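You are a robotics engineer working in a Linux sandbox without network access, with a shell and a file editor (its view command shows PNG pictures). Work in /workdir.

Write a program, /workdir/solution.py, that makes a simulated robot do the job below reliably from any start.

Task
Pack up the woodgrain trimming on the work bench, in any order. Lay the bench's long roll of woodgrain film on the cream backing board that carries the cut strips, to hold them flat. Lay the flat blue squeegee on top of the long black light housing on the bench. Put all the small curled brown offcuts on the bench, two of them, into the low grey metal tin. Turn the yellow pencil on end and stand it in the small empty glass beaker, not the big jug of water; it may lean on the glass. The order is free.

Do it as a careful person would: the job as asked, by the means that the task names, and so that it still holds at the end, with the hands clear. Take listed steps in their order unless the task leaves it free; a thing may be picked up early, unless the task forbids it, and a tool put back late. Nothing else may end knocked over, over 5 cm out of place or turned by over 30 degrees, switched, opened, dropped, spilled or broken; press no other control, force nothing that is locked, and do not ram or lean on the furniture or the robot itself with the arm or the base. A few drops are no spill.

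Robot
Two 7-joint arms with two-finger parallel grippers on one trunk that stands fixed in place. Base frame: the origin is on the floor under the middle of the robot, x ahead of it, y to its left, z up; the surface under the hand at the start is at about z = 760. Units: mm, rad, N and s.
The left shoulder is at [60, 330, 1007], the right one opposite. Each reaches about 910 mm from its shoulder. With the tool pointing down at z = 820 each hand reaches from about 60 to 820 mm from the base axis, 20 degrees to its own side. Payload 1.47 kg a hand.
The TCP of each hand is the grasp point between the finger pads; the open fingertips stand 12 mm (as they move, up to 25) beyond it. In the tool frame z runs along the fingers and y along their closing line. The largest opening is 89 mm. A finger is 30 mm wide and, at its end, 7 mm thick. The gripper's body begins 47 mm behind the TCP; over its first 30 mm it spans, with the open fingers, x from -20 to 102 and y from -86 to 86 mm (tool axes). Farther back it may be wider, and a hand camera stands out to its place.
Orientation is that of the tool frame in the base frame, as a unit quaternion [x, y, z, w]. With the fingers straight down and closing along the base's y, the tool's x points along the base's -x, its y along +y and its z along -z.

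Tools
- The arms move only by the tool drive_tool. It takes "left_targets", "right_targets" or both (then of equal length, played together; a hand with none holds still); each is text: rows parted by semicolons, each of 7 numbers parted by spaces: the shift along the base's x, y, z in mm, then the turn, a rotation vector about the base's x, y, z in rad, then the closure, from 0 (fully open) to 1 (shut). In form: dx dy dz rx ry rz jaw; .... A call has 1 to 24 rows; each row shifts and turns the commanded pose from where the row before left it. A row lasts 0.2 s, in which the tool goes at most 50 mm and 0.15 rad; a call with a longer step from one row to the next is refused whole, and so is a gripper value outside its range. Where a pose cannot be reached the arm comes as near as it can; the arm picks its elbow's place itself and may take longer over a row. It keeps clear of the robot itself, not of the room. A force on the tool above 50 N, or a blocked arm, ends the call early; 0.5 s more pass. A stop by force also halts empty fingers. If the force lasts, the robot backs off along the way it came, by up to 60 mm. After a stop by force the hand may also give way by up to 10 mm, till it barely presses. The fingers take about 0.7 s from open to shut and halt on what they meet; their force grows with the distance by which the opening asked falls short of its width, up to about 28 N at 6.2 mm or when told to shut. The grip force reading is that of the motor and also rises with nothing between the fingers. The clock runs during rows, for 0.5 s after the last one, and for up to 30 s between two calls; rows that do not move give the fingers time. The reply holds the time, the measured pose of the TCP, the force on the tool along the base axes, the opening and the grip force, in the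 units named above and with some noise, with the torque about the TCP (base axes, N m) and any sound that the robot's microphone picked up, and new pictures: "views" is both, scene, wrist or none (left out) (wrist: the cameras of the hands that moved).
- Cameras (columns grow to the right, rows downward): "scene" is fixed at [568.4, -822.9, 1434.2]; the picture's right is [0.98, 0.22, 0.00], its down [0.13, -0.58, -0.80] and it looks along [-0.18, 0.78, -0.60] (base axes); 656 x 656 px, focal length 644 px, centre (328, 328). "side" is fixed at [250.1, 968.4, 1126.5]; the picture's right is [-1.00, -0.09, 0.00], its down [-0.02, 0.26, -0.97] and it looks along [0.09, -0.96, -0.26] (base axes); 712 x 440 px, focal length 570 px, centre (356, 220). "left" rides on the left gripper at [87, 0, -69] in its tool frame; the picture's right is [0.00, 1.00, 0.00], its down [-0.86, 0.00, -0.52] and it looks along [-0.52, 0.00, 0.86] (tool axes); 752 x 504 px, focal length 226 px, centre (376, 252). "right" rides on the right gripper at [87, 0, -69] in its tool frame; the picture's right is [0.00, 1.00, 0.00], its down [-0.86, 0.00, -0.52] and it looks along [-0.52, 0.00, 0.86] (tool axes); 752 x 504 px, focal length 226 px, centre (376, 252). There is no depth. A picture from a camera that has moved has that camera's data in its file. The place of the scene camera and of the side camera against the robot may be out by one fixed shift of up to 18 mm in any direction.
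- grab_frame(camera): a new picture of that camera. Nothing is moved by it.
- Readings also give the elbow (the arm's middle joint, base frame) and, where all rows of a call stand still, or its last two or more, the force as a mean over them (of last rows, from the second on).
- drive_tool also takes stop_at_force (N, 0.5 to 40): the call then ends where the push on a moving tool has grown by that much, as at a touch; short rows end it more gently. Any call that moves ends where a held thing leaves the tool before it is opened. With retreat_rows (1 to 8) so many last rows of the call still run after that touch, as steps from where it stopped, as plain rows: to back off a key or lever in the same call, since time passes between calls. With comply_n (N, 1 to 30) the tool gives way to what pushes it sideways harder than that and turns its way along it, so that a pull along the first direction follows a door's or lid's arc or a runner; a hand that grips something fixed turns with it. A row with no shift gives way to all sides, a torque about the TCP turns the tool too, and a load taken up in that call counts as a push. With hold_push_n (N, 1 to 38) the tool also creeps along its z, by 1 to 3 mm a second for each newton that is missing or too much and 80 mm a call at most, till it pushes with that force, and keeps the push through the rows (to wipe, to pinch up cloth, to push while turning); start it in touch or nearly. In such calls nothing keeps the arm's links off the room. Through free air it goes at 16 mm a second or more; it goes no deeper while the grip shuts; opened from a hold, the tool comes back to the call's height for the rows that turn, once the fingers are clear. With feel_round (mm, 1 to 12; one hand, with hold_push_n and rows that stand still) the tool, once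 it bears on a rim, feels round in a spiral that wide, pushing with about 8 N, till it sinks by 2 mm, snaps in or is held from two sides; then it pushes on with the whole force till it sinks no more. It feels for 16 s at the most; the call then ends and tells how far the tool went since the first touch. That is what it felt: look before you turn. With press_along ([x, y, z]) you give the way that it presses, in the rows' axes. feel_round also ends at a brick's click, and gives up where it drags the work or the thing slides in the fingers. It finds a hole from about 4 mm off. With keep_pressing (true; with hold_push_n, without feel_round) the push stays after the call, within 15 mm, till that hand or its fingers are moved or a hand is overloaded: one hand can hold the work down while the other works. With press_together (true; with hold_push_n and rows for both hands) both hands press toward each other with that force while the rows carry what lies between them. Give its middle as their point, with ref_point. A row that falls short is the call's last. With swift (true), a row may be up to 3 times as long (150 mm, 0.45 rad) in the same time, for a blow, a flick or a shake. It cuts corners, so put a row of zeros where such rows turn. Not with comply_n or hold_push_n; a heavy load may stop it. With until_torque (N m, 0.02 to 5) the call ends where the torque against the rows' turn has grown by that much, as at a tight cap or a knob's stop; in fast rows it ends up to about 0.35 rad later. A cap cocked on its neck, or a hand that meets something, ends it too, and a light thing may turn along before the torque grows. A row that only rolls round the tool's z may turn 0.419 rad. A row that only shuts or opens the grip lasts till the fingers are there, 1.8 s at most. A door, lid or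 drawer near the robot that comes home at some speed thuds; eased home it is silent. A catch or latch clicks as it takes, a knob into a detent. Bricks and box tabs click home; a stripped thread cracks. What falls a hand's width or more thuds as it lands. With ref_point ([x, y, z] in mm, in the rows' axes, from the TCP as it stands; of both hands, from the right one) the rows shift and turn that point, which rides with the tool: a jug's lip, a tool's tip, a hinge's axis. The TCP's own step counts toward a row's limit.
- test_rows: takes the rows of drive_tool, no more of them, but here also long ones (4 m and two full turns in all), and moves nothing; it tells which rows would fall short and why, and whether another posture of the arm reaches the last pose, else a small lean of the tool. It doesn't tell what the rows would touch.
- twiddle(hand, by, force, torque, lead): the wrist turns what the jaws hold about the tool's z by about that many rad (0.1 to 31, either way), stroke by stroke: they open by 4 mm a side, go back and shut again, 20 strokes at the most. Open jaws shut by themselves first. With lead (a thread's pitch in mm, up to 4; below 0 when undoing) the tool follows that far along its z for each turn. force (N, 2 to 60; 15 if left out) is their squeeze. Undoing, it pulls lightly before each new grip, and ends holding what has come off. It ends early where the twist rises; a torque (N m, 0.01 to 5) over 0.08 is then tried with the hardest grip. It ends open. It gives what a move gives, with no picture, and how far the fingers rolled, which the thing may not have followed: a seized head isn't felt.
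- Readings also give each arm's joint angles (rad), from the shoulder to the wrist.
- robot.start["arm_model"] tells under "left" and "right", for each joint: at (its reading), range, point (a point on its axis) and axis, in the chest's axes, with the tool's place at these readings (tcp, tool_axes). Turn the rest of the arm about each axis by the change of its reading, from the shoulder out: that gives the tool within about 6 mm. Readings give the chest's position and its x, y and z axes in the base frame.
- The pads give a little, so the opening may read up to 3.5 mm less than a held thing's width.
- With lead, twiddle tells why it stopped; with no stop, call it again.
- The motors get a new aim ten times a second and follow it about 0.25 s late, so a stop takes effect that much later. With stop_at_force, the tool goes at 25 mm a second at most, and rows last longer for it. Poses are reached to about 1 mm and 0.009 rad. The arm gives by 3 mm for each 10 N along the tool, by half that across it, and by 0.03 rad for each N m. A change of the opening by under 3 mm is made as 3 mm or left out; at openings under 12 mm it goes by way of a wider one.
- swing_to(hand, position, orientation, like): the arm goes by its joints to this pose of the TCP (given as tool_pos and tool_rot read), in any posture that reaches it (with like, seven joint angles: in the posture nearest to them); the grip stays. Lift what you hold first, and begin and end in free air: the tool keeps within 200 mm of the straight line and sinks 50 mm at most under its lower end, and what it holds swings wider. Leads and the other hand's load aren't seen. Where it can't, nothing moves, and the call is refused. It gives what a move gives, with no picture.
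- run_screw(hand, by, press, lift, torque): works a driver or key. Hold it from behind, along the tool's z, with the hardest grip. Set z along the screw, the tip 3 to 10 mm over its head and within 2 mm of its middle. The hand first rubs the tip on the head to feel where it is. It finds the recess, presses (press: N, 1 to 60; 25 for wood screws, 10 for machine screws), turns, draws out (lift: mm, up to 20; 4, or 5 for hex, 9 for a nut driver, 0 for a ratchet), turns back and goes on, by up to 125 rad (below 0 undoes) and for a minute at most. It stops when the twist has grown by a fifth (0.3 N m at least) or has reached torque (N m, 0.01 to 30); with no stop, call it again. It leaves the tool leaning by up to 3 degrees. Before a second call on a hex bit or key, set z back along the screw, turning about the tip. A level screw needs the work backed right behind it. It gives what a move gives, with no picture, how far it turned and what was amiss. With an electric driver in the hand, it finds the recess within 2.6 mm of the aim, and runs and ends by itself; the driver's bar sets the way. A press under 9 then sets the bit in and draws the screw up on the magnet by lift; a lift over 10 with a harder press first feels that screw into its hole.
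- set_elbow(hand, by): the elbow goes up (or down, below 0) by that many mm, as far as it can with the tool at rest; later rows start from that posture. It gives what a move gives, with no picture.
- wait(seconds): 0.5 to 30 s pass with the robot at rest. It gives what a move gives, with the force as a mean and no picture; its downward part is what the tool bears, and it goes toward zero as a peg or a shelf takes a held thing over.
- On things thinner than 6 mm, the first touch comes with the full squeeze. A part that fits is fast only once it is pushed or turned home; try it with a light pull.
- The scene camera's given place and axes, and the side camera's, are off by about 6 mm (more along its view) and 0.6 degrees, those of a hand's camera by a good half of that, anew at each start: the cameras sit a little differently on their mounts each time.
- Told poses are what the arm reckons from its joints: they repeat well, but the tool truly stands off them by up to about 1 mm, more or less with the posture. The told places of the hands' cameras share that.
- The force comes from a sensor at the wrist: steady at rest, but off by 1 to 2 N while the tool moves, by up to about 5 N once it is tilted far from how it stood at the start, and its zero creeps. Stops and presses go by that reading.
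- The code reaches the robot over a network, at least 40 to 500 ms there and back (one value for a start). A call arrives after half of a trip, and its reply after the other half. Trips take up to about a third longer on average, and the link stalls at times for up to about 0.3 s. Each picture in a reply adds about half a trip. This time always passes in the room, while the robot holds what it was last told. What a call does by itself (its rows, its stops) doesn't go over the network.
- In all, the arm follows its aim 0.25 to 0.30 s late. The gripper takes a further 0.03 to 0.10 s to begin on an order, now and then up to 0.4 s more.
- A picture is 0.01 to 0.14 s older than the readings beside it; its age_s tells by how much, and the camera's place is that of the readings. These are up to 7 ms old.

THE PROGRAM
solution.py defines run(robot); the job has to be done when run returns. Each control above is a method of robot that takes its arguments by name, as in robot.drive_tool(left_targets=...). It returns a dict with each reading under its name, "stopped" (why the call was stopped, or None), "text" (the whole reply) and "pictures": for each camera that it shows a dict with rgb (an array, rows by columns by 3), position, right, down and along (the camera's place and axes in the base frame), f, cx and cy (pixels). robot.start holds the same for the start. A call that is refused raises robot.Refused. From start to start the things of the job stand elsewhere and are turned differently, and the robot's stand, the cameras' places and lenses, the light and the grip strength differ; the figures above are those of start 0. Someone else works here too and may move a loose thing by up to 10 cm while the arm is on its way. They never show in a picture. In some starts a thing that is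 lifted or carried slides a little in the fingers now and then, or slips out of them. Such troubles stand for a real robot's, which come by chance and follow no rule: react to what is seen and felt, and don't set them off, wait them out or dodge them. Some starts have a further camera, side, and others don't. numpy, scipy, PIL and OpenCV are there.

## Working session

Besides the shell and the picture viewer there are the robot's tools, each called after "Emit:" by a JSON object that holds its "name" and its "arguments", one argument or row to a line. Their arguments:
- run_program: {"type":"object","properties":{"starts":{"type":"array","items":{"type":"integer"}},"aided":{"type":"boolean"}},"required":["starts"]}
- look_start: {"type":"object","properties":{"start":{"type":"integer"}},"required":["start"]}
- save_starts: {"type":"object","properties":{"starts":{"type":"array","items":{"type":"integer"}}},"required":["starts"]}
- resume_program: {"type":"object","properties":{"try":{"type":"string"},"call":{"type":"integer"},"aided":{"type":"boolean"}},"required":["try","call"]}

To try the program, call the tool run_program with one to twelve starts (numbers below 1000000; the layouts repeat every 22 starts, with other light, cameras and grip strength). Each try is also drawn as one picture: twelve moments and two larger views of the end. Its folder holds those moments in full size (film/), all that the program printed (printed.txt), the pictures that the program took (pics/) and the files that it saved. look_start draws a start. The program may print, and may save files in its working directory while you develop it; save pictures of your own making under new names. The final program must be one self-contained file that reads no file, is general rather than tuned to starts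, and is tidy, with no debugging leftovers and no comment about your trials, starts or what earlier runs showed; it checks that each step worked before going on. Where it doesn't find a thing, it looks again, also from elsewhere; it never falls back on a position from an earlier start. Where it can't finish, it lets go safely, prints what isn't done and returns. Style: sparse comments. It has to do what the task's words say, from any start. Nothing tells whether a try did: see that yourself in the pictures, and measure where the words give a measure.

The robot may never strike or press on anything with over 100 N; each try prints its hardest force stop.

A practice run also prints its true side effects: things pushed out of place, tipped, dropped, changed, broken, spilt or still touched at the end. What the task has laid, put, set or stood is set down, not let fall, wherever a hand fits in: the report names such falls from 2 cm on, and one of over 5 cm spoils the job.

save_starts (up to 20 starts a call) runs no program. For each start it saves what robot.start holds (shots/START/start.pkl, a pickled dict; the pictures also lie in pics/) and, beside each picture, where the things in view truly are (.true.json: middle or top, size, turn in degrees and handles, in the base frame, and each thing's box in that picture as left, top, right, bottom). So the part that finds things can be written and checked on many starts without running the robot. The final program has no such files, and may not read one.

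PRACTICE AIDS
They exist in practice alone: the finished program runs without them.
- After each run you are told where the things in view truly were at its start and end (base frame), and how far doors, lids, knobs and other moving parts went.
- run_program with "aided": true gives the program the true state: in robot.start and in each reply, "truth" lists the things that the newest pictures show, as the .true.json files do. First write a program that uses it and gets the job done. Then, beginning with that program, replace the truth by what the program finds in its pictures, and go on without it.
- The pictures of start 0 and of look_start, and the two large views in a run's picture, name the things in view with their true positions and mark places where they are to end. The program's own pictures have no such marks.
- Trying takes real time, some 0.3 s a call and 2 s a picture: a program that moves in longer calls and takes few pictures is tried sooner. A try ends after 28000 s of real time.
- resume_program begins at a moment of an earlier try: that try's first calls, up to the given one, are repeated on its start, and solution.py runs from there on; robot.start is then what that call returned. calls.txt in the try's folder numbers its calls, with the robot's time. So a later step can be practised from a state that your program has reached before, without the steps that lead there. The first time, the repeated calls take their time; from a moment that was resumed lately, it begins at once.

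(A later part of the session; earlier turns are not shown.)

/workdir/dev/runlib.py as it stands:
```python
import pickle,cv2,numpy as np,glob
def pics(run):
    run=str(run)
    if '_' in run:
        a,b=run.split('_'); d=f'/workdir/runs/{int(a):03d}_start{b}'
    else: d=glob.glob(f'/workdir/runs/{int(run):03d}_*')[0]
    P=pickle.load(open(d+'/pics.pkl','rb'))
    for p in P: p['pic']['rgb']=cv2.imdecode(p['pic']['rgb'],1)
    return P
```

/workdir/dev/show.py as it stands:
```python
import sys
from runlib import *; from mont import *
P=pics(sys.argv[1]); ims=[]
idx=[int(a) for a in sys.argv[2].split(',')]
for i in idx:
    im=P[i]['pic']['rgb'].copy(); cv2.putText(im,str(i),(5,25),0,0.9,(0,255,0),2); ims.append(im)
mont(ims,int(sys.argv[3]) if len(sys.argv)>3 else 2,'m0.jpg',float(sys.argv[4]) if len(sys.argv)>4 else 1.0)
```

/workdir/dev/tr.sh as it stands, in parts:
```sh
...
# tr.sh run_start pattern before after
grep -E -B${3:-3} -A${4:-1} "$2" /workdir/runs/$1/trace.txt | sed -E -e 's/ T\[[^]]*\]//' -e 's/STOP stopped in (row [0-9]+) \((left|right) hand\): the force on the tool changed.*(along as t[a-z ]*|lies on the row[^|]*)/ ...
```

View /workdir/dev/m0.jpg

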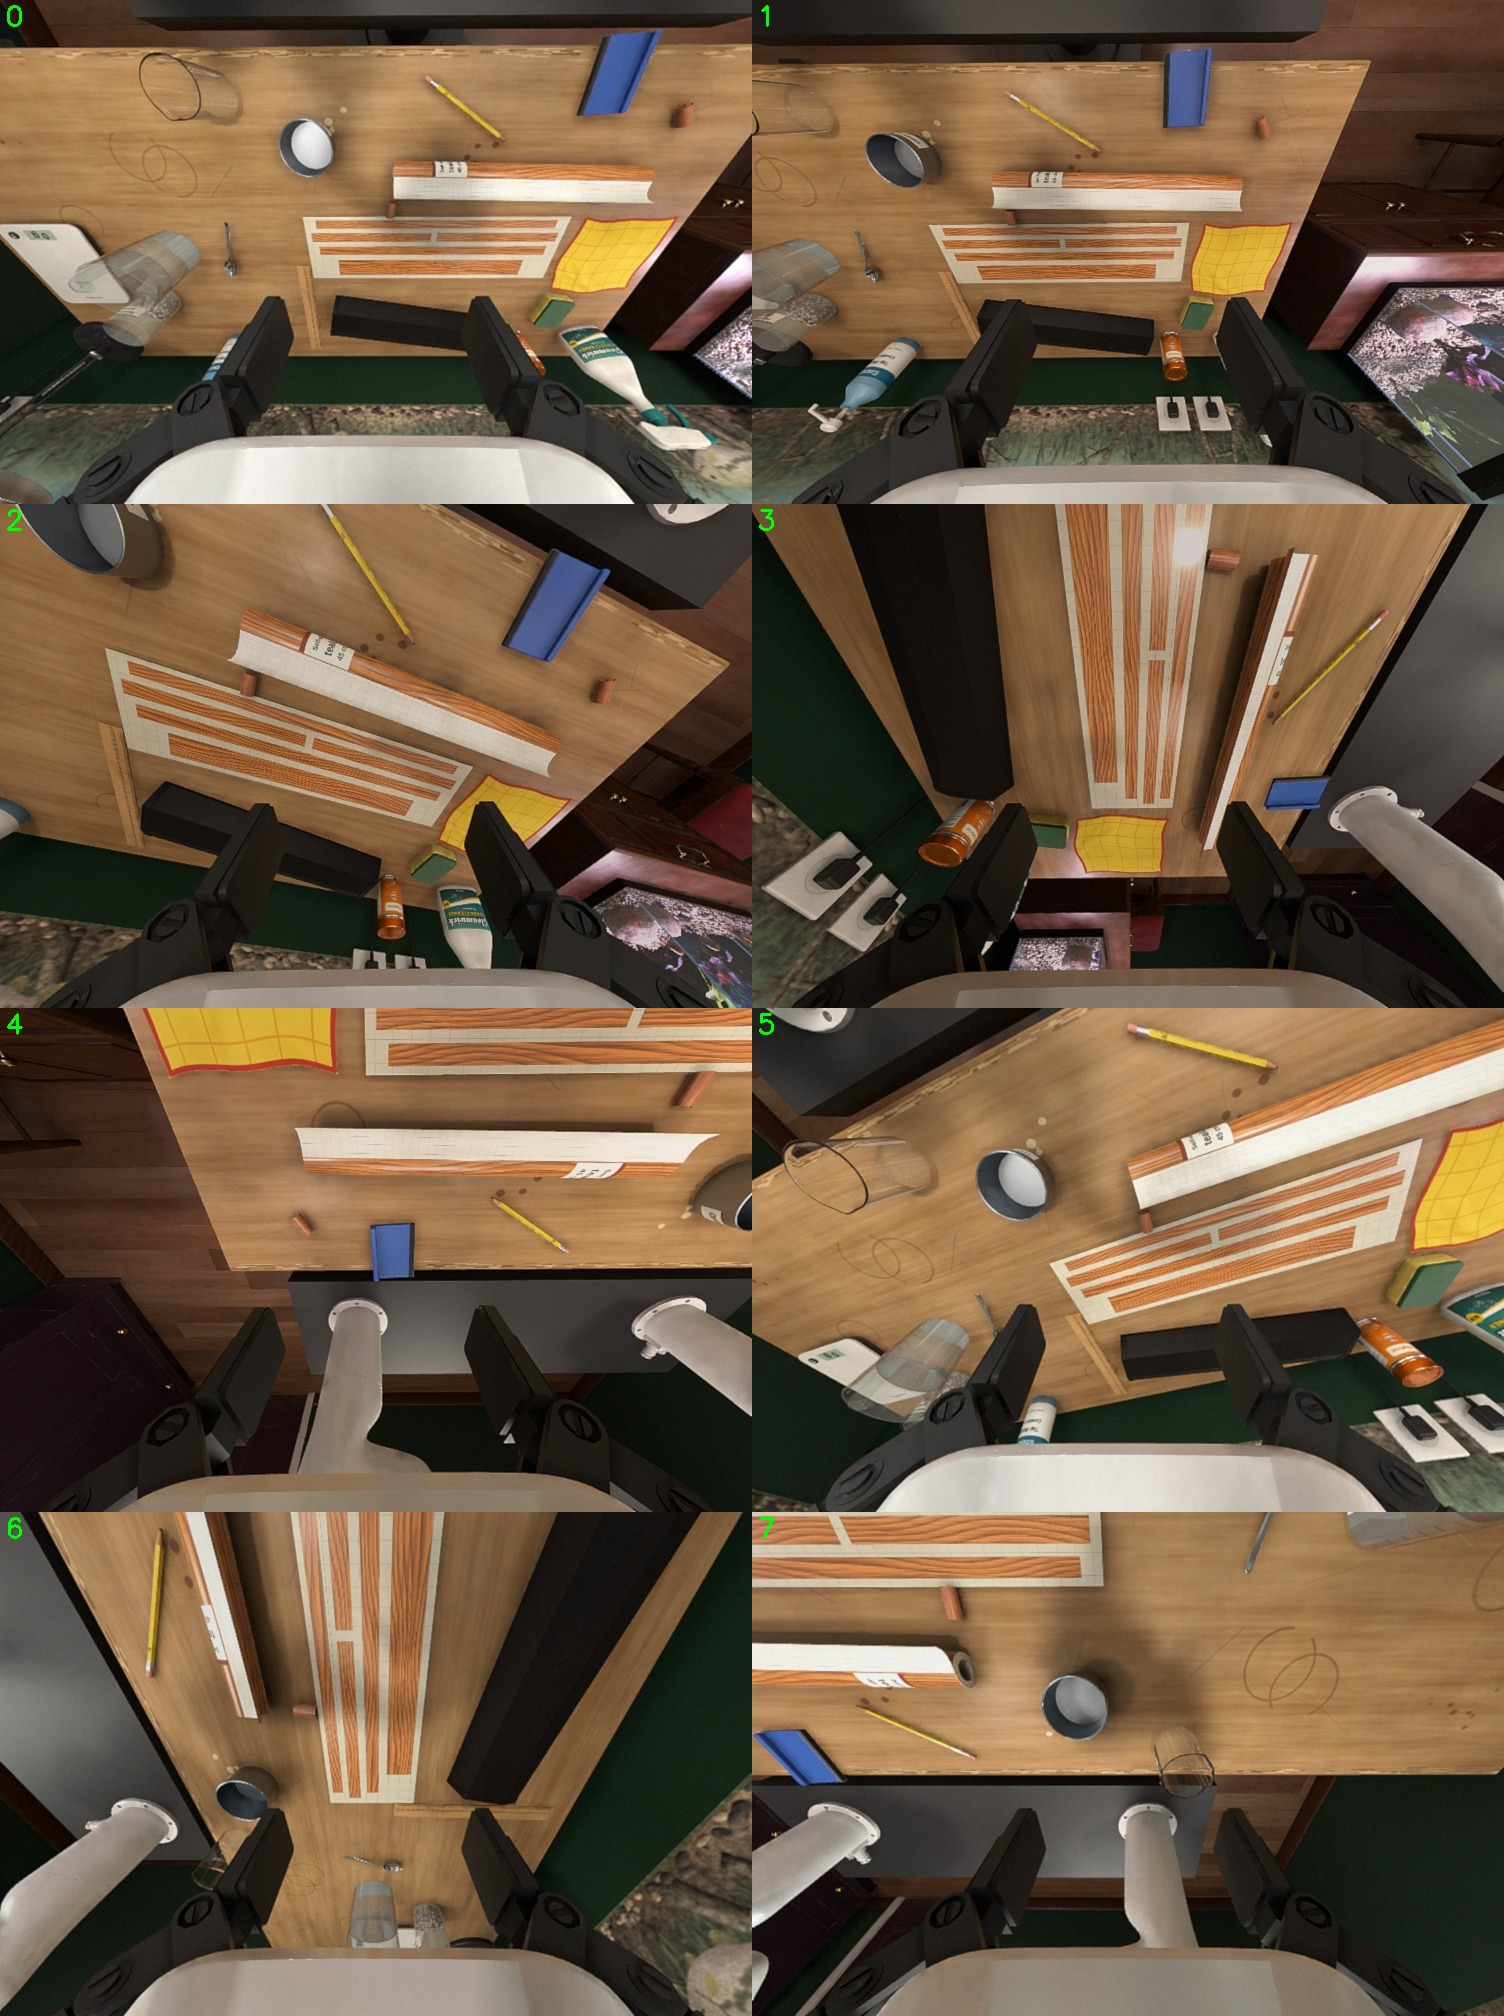

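```bash
cd /workdir/runs && for r in 007_start2 007_start15; do echo == $r; grep -E "drive_tool left|^#" $r/trace.txt | sed -E -e 's/ F\[[^]]*\] T\[[^]]*\]//' -e 's/ \|.*//' -e 's/STOP.*/STOP/' -e 's/drive_tool //' | awk 'NR<=26' | cut -c1-130; done
```

```text
== 007_start2
3 8.8 left [400.3, 89.9, 1030.1] h-160 t0 o88.8 q[1.0, -0.2, -0.4, 2.1, -0.1, 1.3, -2.1]
5 11.7 left [559.8, 60.3, 1029.5] h-90 t-0 o88.8 q[0.9, 0.3, -0.5, 1.5, 0.1, 1.4, -1.2]
7 15.4 left [339.0, 289.1, 1029.4] h0 t0 o88.8 q[0.7, -0.8, -0.4, 2.4, -0.3, 1.4, 0.4]
9 18.0 left [260.4, 631.0, 1079.9] h0 t0 o88.8 q[0.5, -0.9, -0.9, 2.0, -0.7, 1.7, -0.3]
# short roll 2.335294117647095
44 68.5 left [410.6, 526.2, 1000.3] h-10 t35 o88.8 q[0.6, -1.2, -1.1, 2.6, -0.9, 0.9, -0.1]
45 69.9 left [410.2, 527.4, 859.8] h-10 t35 o88.8 q[0.6, -1.1, -1.6, 2.7, -1.3, 0.6, -0.1]
47 71.2 left [410.9, 527.9, 812.3] h-10 t35 o88.8 q[0.7, -1.1, -1.8, 2.7, -1.5, 0.5, 0.0]
49 72.1 left [409.5, 527.8, 804.4] h-10 t35 o88.8 q[0.7, -1.1, -1.8, 2.7, -1.6, 0.5, 0.0]
50 74.2 left [410.6, 526.4, 785.4] h-10 t35 o88.8 q[0.8, -1.1, -1.9, 2.6, -1.7, 0.4, 0.1]
51 75.5 left [410.7, 526.4, 785.6] h-10 t35 o70.0 q[0.8, -1.1, -1.9, 2.6, -1.7, 0.4, 0.1]
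52 76.9 left [410.3, 525.5, 814.9] h-10 t35 o70.0 q[0.7, -1.1, -1.8, 2.7, -1.5, 0.5, 0.0]
55 82.7 left [787.8, 68.6, 864.8] h-18 t35 o70.0 q[2.8, -1.3, -1.8, 1.3, -1.7, 0.9, 0.7]
56 83.9 left [817.1, 29.1, 870.9] h-19 t35 o70.0 q[3.0, -1.4, -1.8, 1.0, -1.6, 0.9, 0.6]
58 84.8 left [817.4, 29.7, 870.4] h-19 t35 o70.0 q[3.0, -1.4, -1.8, 1.0, -1.6, 0.9, 0.6]
59 88.3 left [817.8, 29.0, 835.1] h-19 t35 o70.0 q[3.0, -1.4, -1.8, 1.0, -1.7, 0.9, 0.6] STOP
# short squeegee 3.523686932408964
61 89.8 left [817.8, 29.0, 835.0] h-19 t35 o88.8 q[3.0, -1.4, -1.8, 1.0, -1.7, 0.9, 0.6]
63 92.7 left [817.0, 29.1, 909.9] h-19 t35 o88.8 q[3.0, -1.3, -1.8, 1.0, -1.6, 1.0, 0.6]
64 93.5 left [817.1, 29.5, 909.9] h-19 t35 o88.8 q[3.0, -1.3, -1.8, 1.0, -1.6, 1.0, 0.6]
73 95.6 left [780.8, 44.0, 1000.0] h-19 t35 o88.8 q[2.8, -1.2, -1.7, 1.2, -1.5, 1.1, 0.6]
74 100.3 left [370.8, 381.9, 999.9] h111 t20 o88.8 q[1.4, -0.9, -0.9, 2.3, -0.8, 1.8, 2.7]
75 101.7 left [370.6, 382.4, 860.5] h111 t20 o88.8 q[1.4, -0.9, -1.3, 2.5, -1.1, 1.5, 2.8]
77 102.8 left [369.7, 383.1, 819.0] h111 t20 o44.4 q[1.5, -0.9, -1.4, 2.6, -1.2, 1.4, 2.8]
79 104.0 left [370.5, 383.0, 811.7] h111 t20 o44.4 q[1.5, -0.9, -1.4, 2.6, -1.2, 1.4, 2.8]
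80 106.2 left [370.3, 382.5, 790.3] h111 t20 o44.4 q[1.5, -0.9, -1.5, 2.6, -1.2, 1.4, 2.9]
== 007_start15
3 9.1 left [399.7, 89.6, 1029.8] h-160 t-0 o88.8 q[0.7, -0.2, -0.1, 2.1, -0.0, 1.3, -2.2]
5 12.5 left [560.8, 59.6, 1030.1] h-90 t0 o88.8 q[0.6, 0.3, -0.2, 1.5, 0.1, 1.4, -1.1]
7 16.6 left [339.5, 291.1, 1029.1] h0 t0 o88.8 q[0.4, -0.7, -0.2, 2.4, -0.1, 1.4, 0.3]
9 19.7 left [260.1, 630.1, 1081.3] h-0 t-0 o88.8 q[0.3, -0.7, -0.8, 2.1, -0.5, 1.6, -0.5]
# short roll 3.735294117647072
45 80.8 left [438.4, 445.7, 999.6] h-60 t35 o88.8 q[0.9, -1.1, -1.2, 2.3, -0.4, 1.1, -1.1]
46 82.4 left [438.0, 445.3, 859.6] h-61 t35 o88.8 q[1.0, -1.1, -1.6, 2.5, -0.6, 0.8, -1.2]
48 84.1 left [438.6, 445.1, 812.8] h-61 t35 o88.8 q[1.1, -1.0, -1.7, 2.5, -0.7, 0.7, -1.2]
50 85.5 left [437.8, 445.5, 804.6] h-61 t35 o88.8 q[1.1, -1.0, -1.8, 2.5, -0.7, 0.7, -1.2]
51 87.7 left [439.0, 445.7, 784.4] h-61 t35 o88.8 q[1.1, -1.1, -1.8, 2.5, -0.8, 0.6, -1.2]
52 89.3 left [439.0, 445.9, 784.2] h-61 t35 o70.0 q[1.1, -1.1, -1.8, 2.5, -0.7, 0.6, -1.2]
53 90.9 left [438.6, 445.9, 814.5] h-61 t35 o70.0 q[1.1, -1.1, -1.7, 2.5, -0.7, 0.7, -1.2]
56 94.7 left [649.5, 340.9, 838.2] h-43 t35 o62.4 q[1.9, -0.9, -2.0, 2.1, -0.7, 0.4, -0.5] STOP
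# SETBACK the squeegee slipped out of the fingers
57 95.9 left [649.3, 341.1, 838.2] h-43 t35 o72.4 q[1.9, -0.9, -2.0, 2.1, -0.7, 0.4, -0.5]
58 97.7 left [648.9, 341.2, 1000.4] h-43 t35 o72.4 q[1.7, -0.7, -1.6, 2.0, -0.5, 0.7, -0.6]
59 99.2 left [649.1, 340.8, 1000.4] h-43 t35 o88.8 q[1.7, -0.8, -1.6, 2.0, -0.5, 0.7, -0.6]
62 101.6 left [627.4, 360.8, 859.5] h-45 t35 o88.8 q[1.8, -0.9, -1.9, 2.1, -0.6, 0.4, -0.6]
64 103.4 left [626.4, 361.3, 812.7] h-45 t35 o88.8 q[1.9, -0.9, -2.0, 2.1, -0.7, 0.3, -0.6]
66 104.8 left [627.0, 361.9, 804.3] h-45 t35 o88.8 q[1.9, -0.9, -2.1, 2.1, -0.7, 0.3, -0.6]
67 107.0 left [626.9, 361.1, 784.7] h-45 t35 o88.8 q[1.9, -1.0, -2.1, 2.1, -0.7, 0.3, -0.6]
68 108.5 left [627.8, 359.6, 788.0] h-45 t35 o70.0 q[1.9, -1.0, -2.1, 2.1, -0.7, 0.3, -0.6]
69 110.1 left [627.0, 360.9, 815.2] h-45 t35 o70.0 q[1.9, -0.9, -2.0, 2.1, -0.7, 0.3, -0.6]
72 111.8 left [626.0, 360.5, 838.3] h-45 t35 o70.0 q[1.8, -0.9, -2.0, 2.1, -0.7, 0.4, -0.6]
73 113.9 left [703.9, 265.1, 850.5] h-35 t35 o61.2 q[2.3, -0.8, -2.2, 1.9, -0.7, 0.3, -0.2] STOP
# SETBACK the squeegee slipped out of the fingers
```

```bash
cd /workdir/dev && python3 show.py 7_5 8,9,10,13,14,15,17,19,23,24,25,31,33,34,35,36,37,41 3 0.7
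```

```text
(no output)
```

View /workdir/dev/m0.jpg

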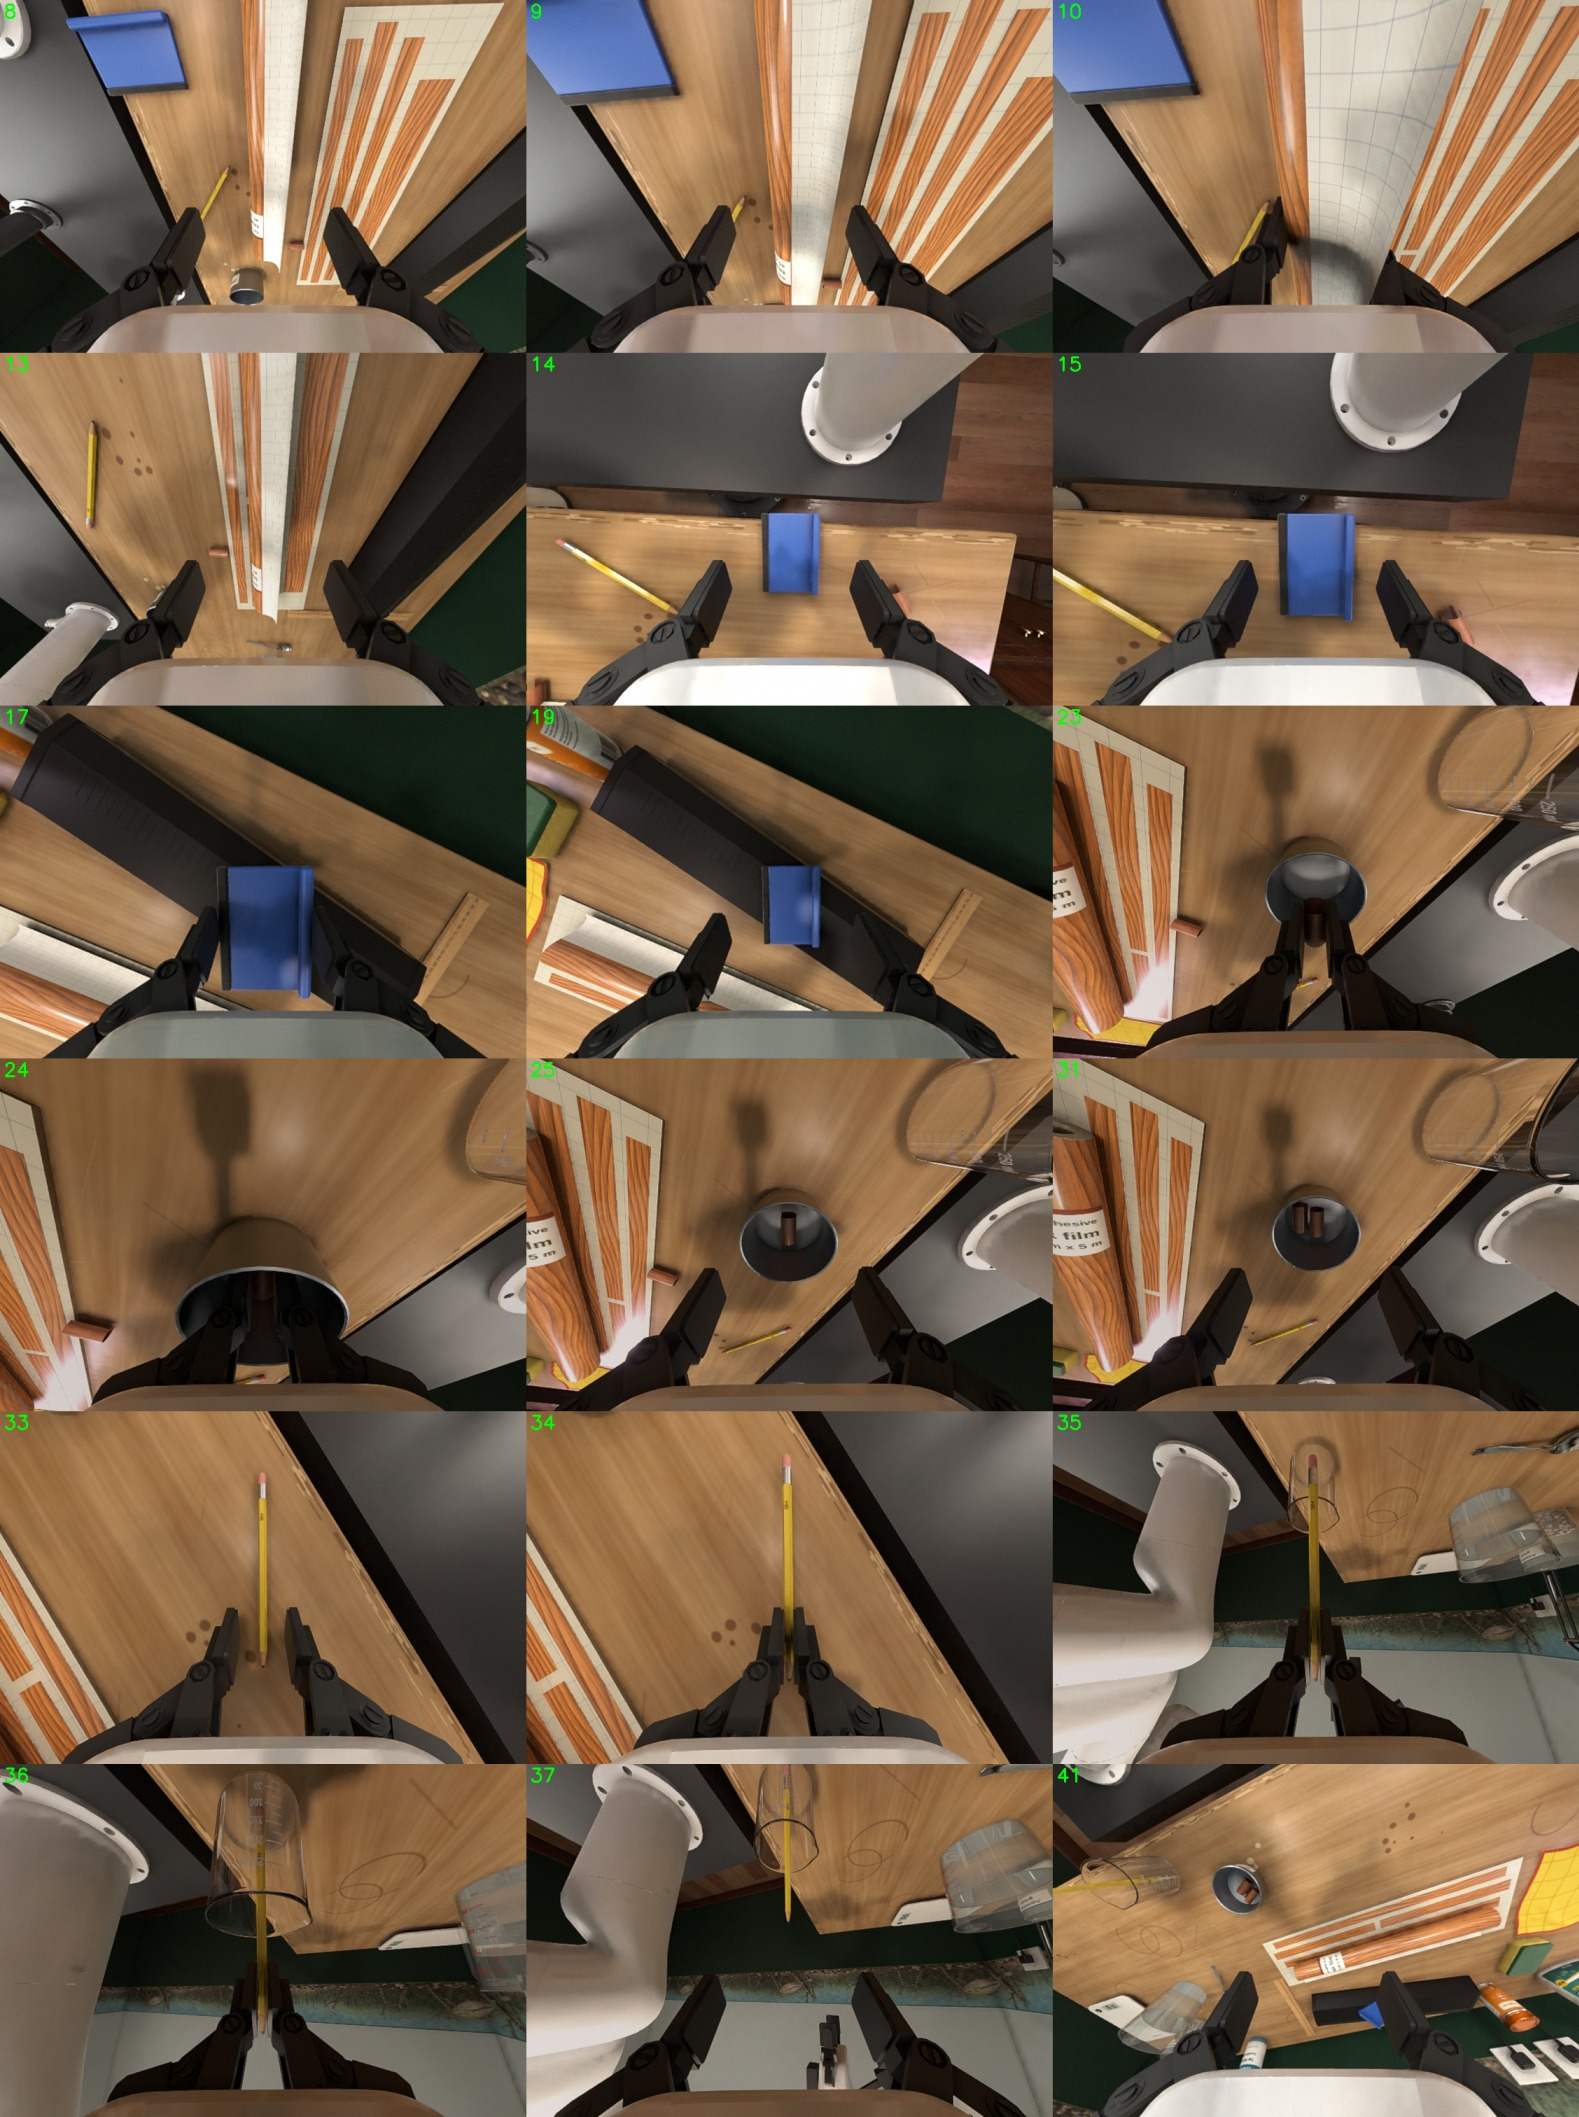

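```bash
cd /workdir/dev && python3 -c "
from runlib import *
for r in ['7_5','7_3','7_8','7_13','7_19','7_2','7_15','6_1']:
    P=pics(r); out=[];last=None
    for i,p in enumerate(P):
        for t in p['truth'] or []:
            if t['name'].startswith('roll'):
                s=(tuple(t['centre']),t['yaw'],t['tilt'])
                if s!=last: out.append(f\"[{i} t{p['t']:.0f} {t['centre']} y{t['yaw']} s{t['tilt']}]\")
                last=s
    print(r,' '.join(out))
print([t for t in P[0]['truth'] if t['name'].startswith('roll')])
"
```

```text
7_5 [0 t0 [389.0, 150.0, 794.0] y-91.0 s0] [10 t51 [386.0, 149.0, 838.0] y-91.0 s10] [11 t55 [537.0, 19.0, 838.0] y-90.0 s10] [12 t60 [537.0, 19.0, 799.0] y-90.0 s11] [13 t72 [537.0, 19.0, 799.0] y-90.0 s10] [17 t105 [584.0, 19.0, 785.0] y-90.0 s72]
7_3 [0 t0 [400.0, 286.0, 794.0] y90.0 s0] [10 t54 [403.0, 286.0, 840.0] y90.0 s11] [11 t66 [537.0, 70.0, 841.0] y-90.0 s10] [12 t71 [538.0, 69.0, 799.0] y-90.0 s11] [13 t84 [540.0, 70.0, 799.0] y-90.0 s5] [17 t112 [583.0, 70.0, 785.0] y-90.0 s72]
7_8 [0 t0 [464.0, 120.0, 794.0] y-90.0 s0] [10 t52 [461.0, 119.0, 840.0] y-90.0 s11] [11 t55 [588.0, 69.0, 840.0] y-90.0 s10] [12 t61 [588.0, 69.0, 799.0] y-90.0 s11] [20 t126 [633.0, 68.0, 784.0] y-90.0 s79]
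7_13 [0 t0 [414.0, 170.0, 794.0] y-90.0 s0] [10 t46 [411.0, 170.0, 840.0] y-90.0 s11] [11 t48 [538.0, 120.0, 840.0] y-90.0 s11] [12 t53 [537.0, 120.0, 799.0] y-90.0 s11] [17 t94 [586.0, 111.0, 785.0] y-91.0 s79]
7_19 [0 t0 [414.0, 70.0, 794.0] y-90.0 s0] [10 t43 [412.0, 70.0, 840.0] y-90.0 s10] [11 t46 [536.0, 20.0, 838.0] y-90.0 s14] [12 t51 [537.0, 20.0, 799.0] y-90.0 s14] [13 t59 [536.0, 20.0, 799.0] y-90.0 s17] [17 t79 [583.0, 20.0, 787.0] y-90.0 s65]
7_2 [0 t0 [414.0, 120.0, 794.0] y-90.0 s0] [10 t45 [411.0, 120.0, 840.0] y-90.0 s11] [11 t47 [537.0, 70.0, 840.0] y-90.0 s10] [12 t51 [538.0, 71.0, 799.0] y-90.0 s10] [13 t61 [540.0, 71.0, 799.0] y-90.0 s7] [17 t84 [562.0, -22.0, 797.0] y-95.0 s18]
7_15 [0 t0 [464.0, 120.0, 794.0] y-90.0 s0] [10 t50 [461.0, 119.0, 839.0] y-90.0 s10] [11 t53 [588.0, 69.0, 839.0] y-90.0 s11] [12 t58 [588.0, 69.0, 799.0] y-90.0 s10] [13 t70 [590.0, 69.0, 799.0] y-90.0 s6] [20 t110 [594.0, 70.0, 799.0] y-91.0 s6] [21 t118 [599.0, 58.0, 799.0] y-93.0 s0]
6_1 [0 t0 [414.0, 120.0, 794.0] y-90.0 s0] [4 t25 [411.0, 121.0, 839.0] y-90.0 s11] [5 t29 [544.0, 70.0, 839.0] y-90.0 s10] [6 t35 [545.0, 70.0, 800.0] y-90.0 s10] [7 t39 [551.0, 70.0, 799.0] y-90.0 s0] [15 t76 [548.0, 70.0, 843.0] y-90.0 s10] [16 t77 [552.0, 70.0, 839.0] y-90.0 s10] [17 t84 [553.0, 70.0, 801.0] y-90.0 s11] [18 t89 [559.0, 69.0, 799.0] y-90.0 s0] [26 t126 [556.0, 69.0, 841.0] y-90.0 s10] [27 t127 [567.0, 70.0, 838.0] y-90.0 s10] [28 t133 [568.0, 70.0, 799.0] y-90.0 s10] [30 t138 [567.0, 70.0, 799.0] y-90.0 s11] [31 t140 [568.0, 70.0, 799.0] y-90.0 s10] [33 t144 [569.0, 70.0, 799.0] y-90.0 s9] [34 t148 [573.0, 70.0, 799.0] y-90.0 s1] [38 t164 [574.0, 70.0, 798.0] y-90.0 s0] [42 t184 [571.0, 70.0, 843.0] y-90.0 s10] [43 t186 [544.0, 70.0, 840.0] y-90.0 s10] [44 t193 [544.0, 70.0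, 800.0] y-90.0 s10] [45 t197 [536.0, 70.0, 799.0] y-90.0 s24] [53 t234 [529.0, 71.0, 839.0] y-90.0 s24] [54 t236 [549.0, 71.0, 840.0] y-90.0 s24] [55 t242 [550.0, 71.0, 800.0] y-90.0 s25] [56 t247 [561.0, 70.0, 799.0] y-90.0 s5] [60 t263 [608.0, 70.0, 784.0] y-90.0 s82] [64 t288 [613.0, 69.0, 824.0] y-90.0 s90] [65 t290 [576.0, 70.0, 826.0] y-90.0 s89] [66 t296 [576.0, 69.0, 791.0] y-90.0 s89] [69 t302 [577.0, 69.0, 784.0] y-90.0 s79] [80 t348 [581.0, 69.0, 818.0] y-90.0 s90] [81 t350 [552.0, 71.0, 823.0] y-80.0 s88] [82 t356 [553.0, 72.0, 790.0] y-80.0 s89] [83 t360 [548.0, 70.0, 786.0] y-79.0 s72] [91 t396 [552.0, 73.0, 818.0] y-79.0 s90] [92 t398 [560.0, 73.0, 822.0] y-80.0 s89] [93 t404 [560.0, 73.0, 790.0] y-80.0 s88] [94 t408 [560.0, 73.0, 785.0] y-80.0 s80]
[{'name': 'roll of teak film', 'centre': [414.0, 120.0, 794.0], 'size': [450.0, 52.0, 69.0], 'yaw': -90.0, 'tilt': 0, 'foot_top_z': [760.0, 829.0]}]
```

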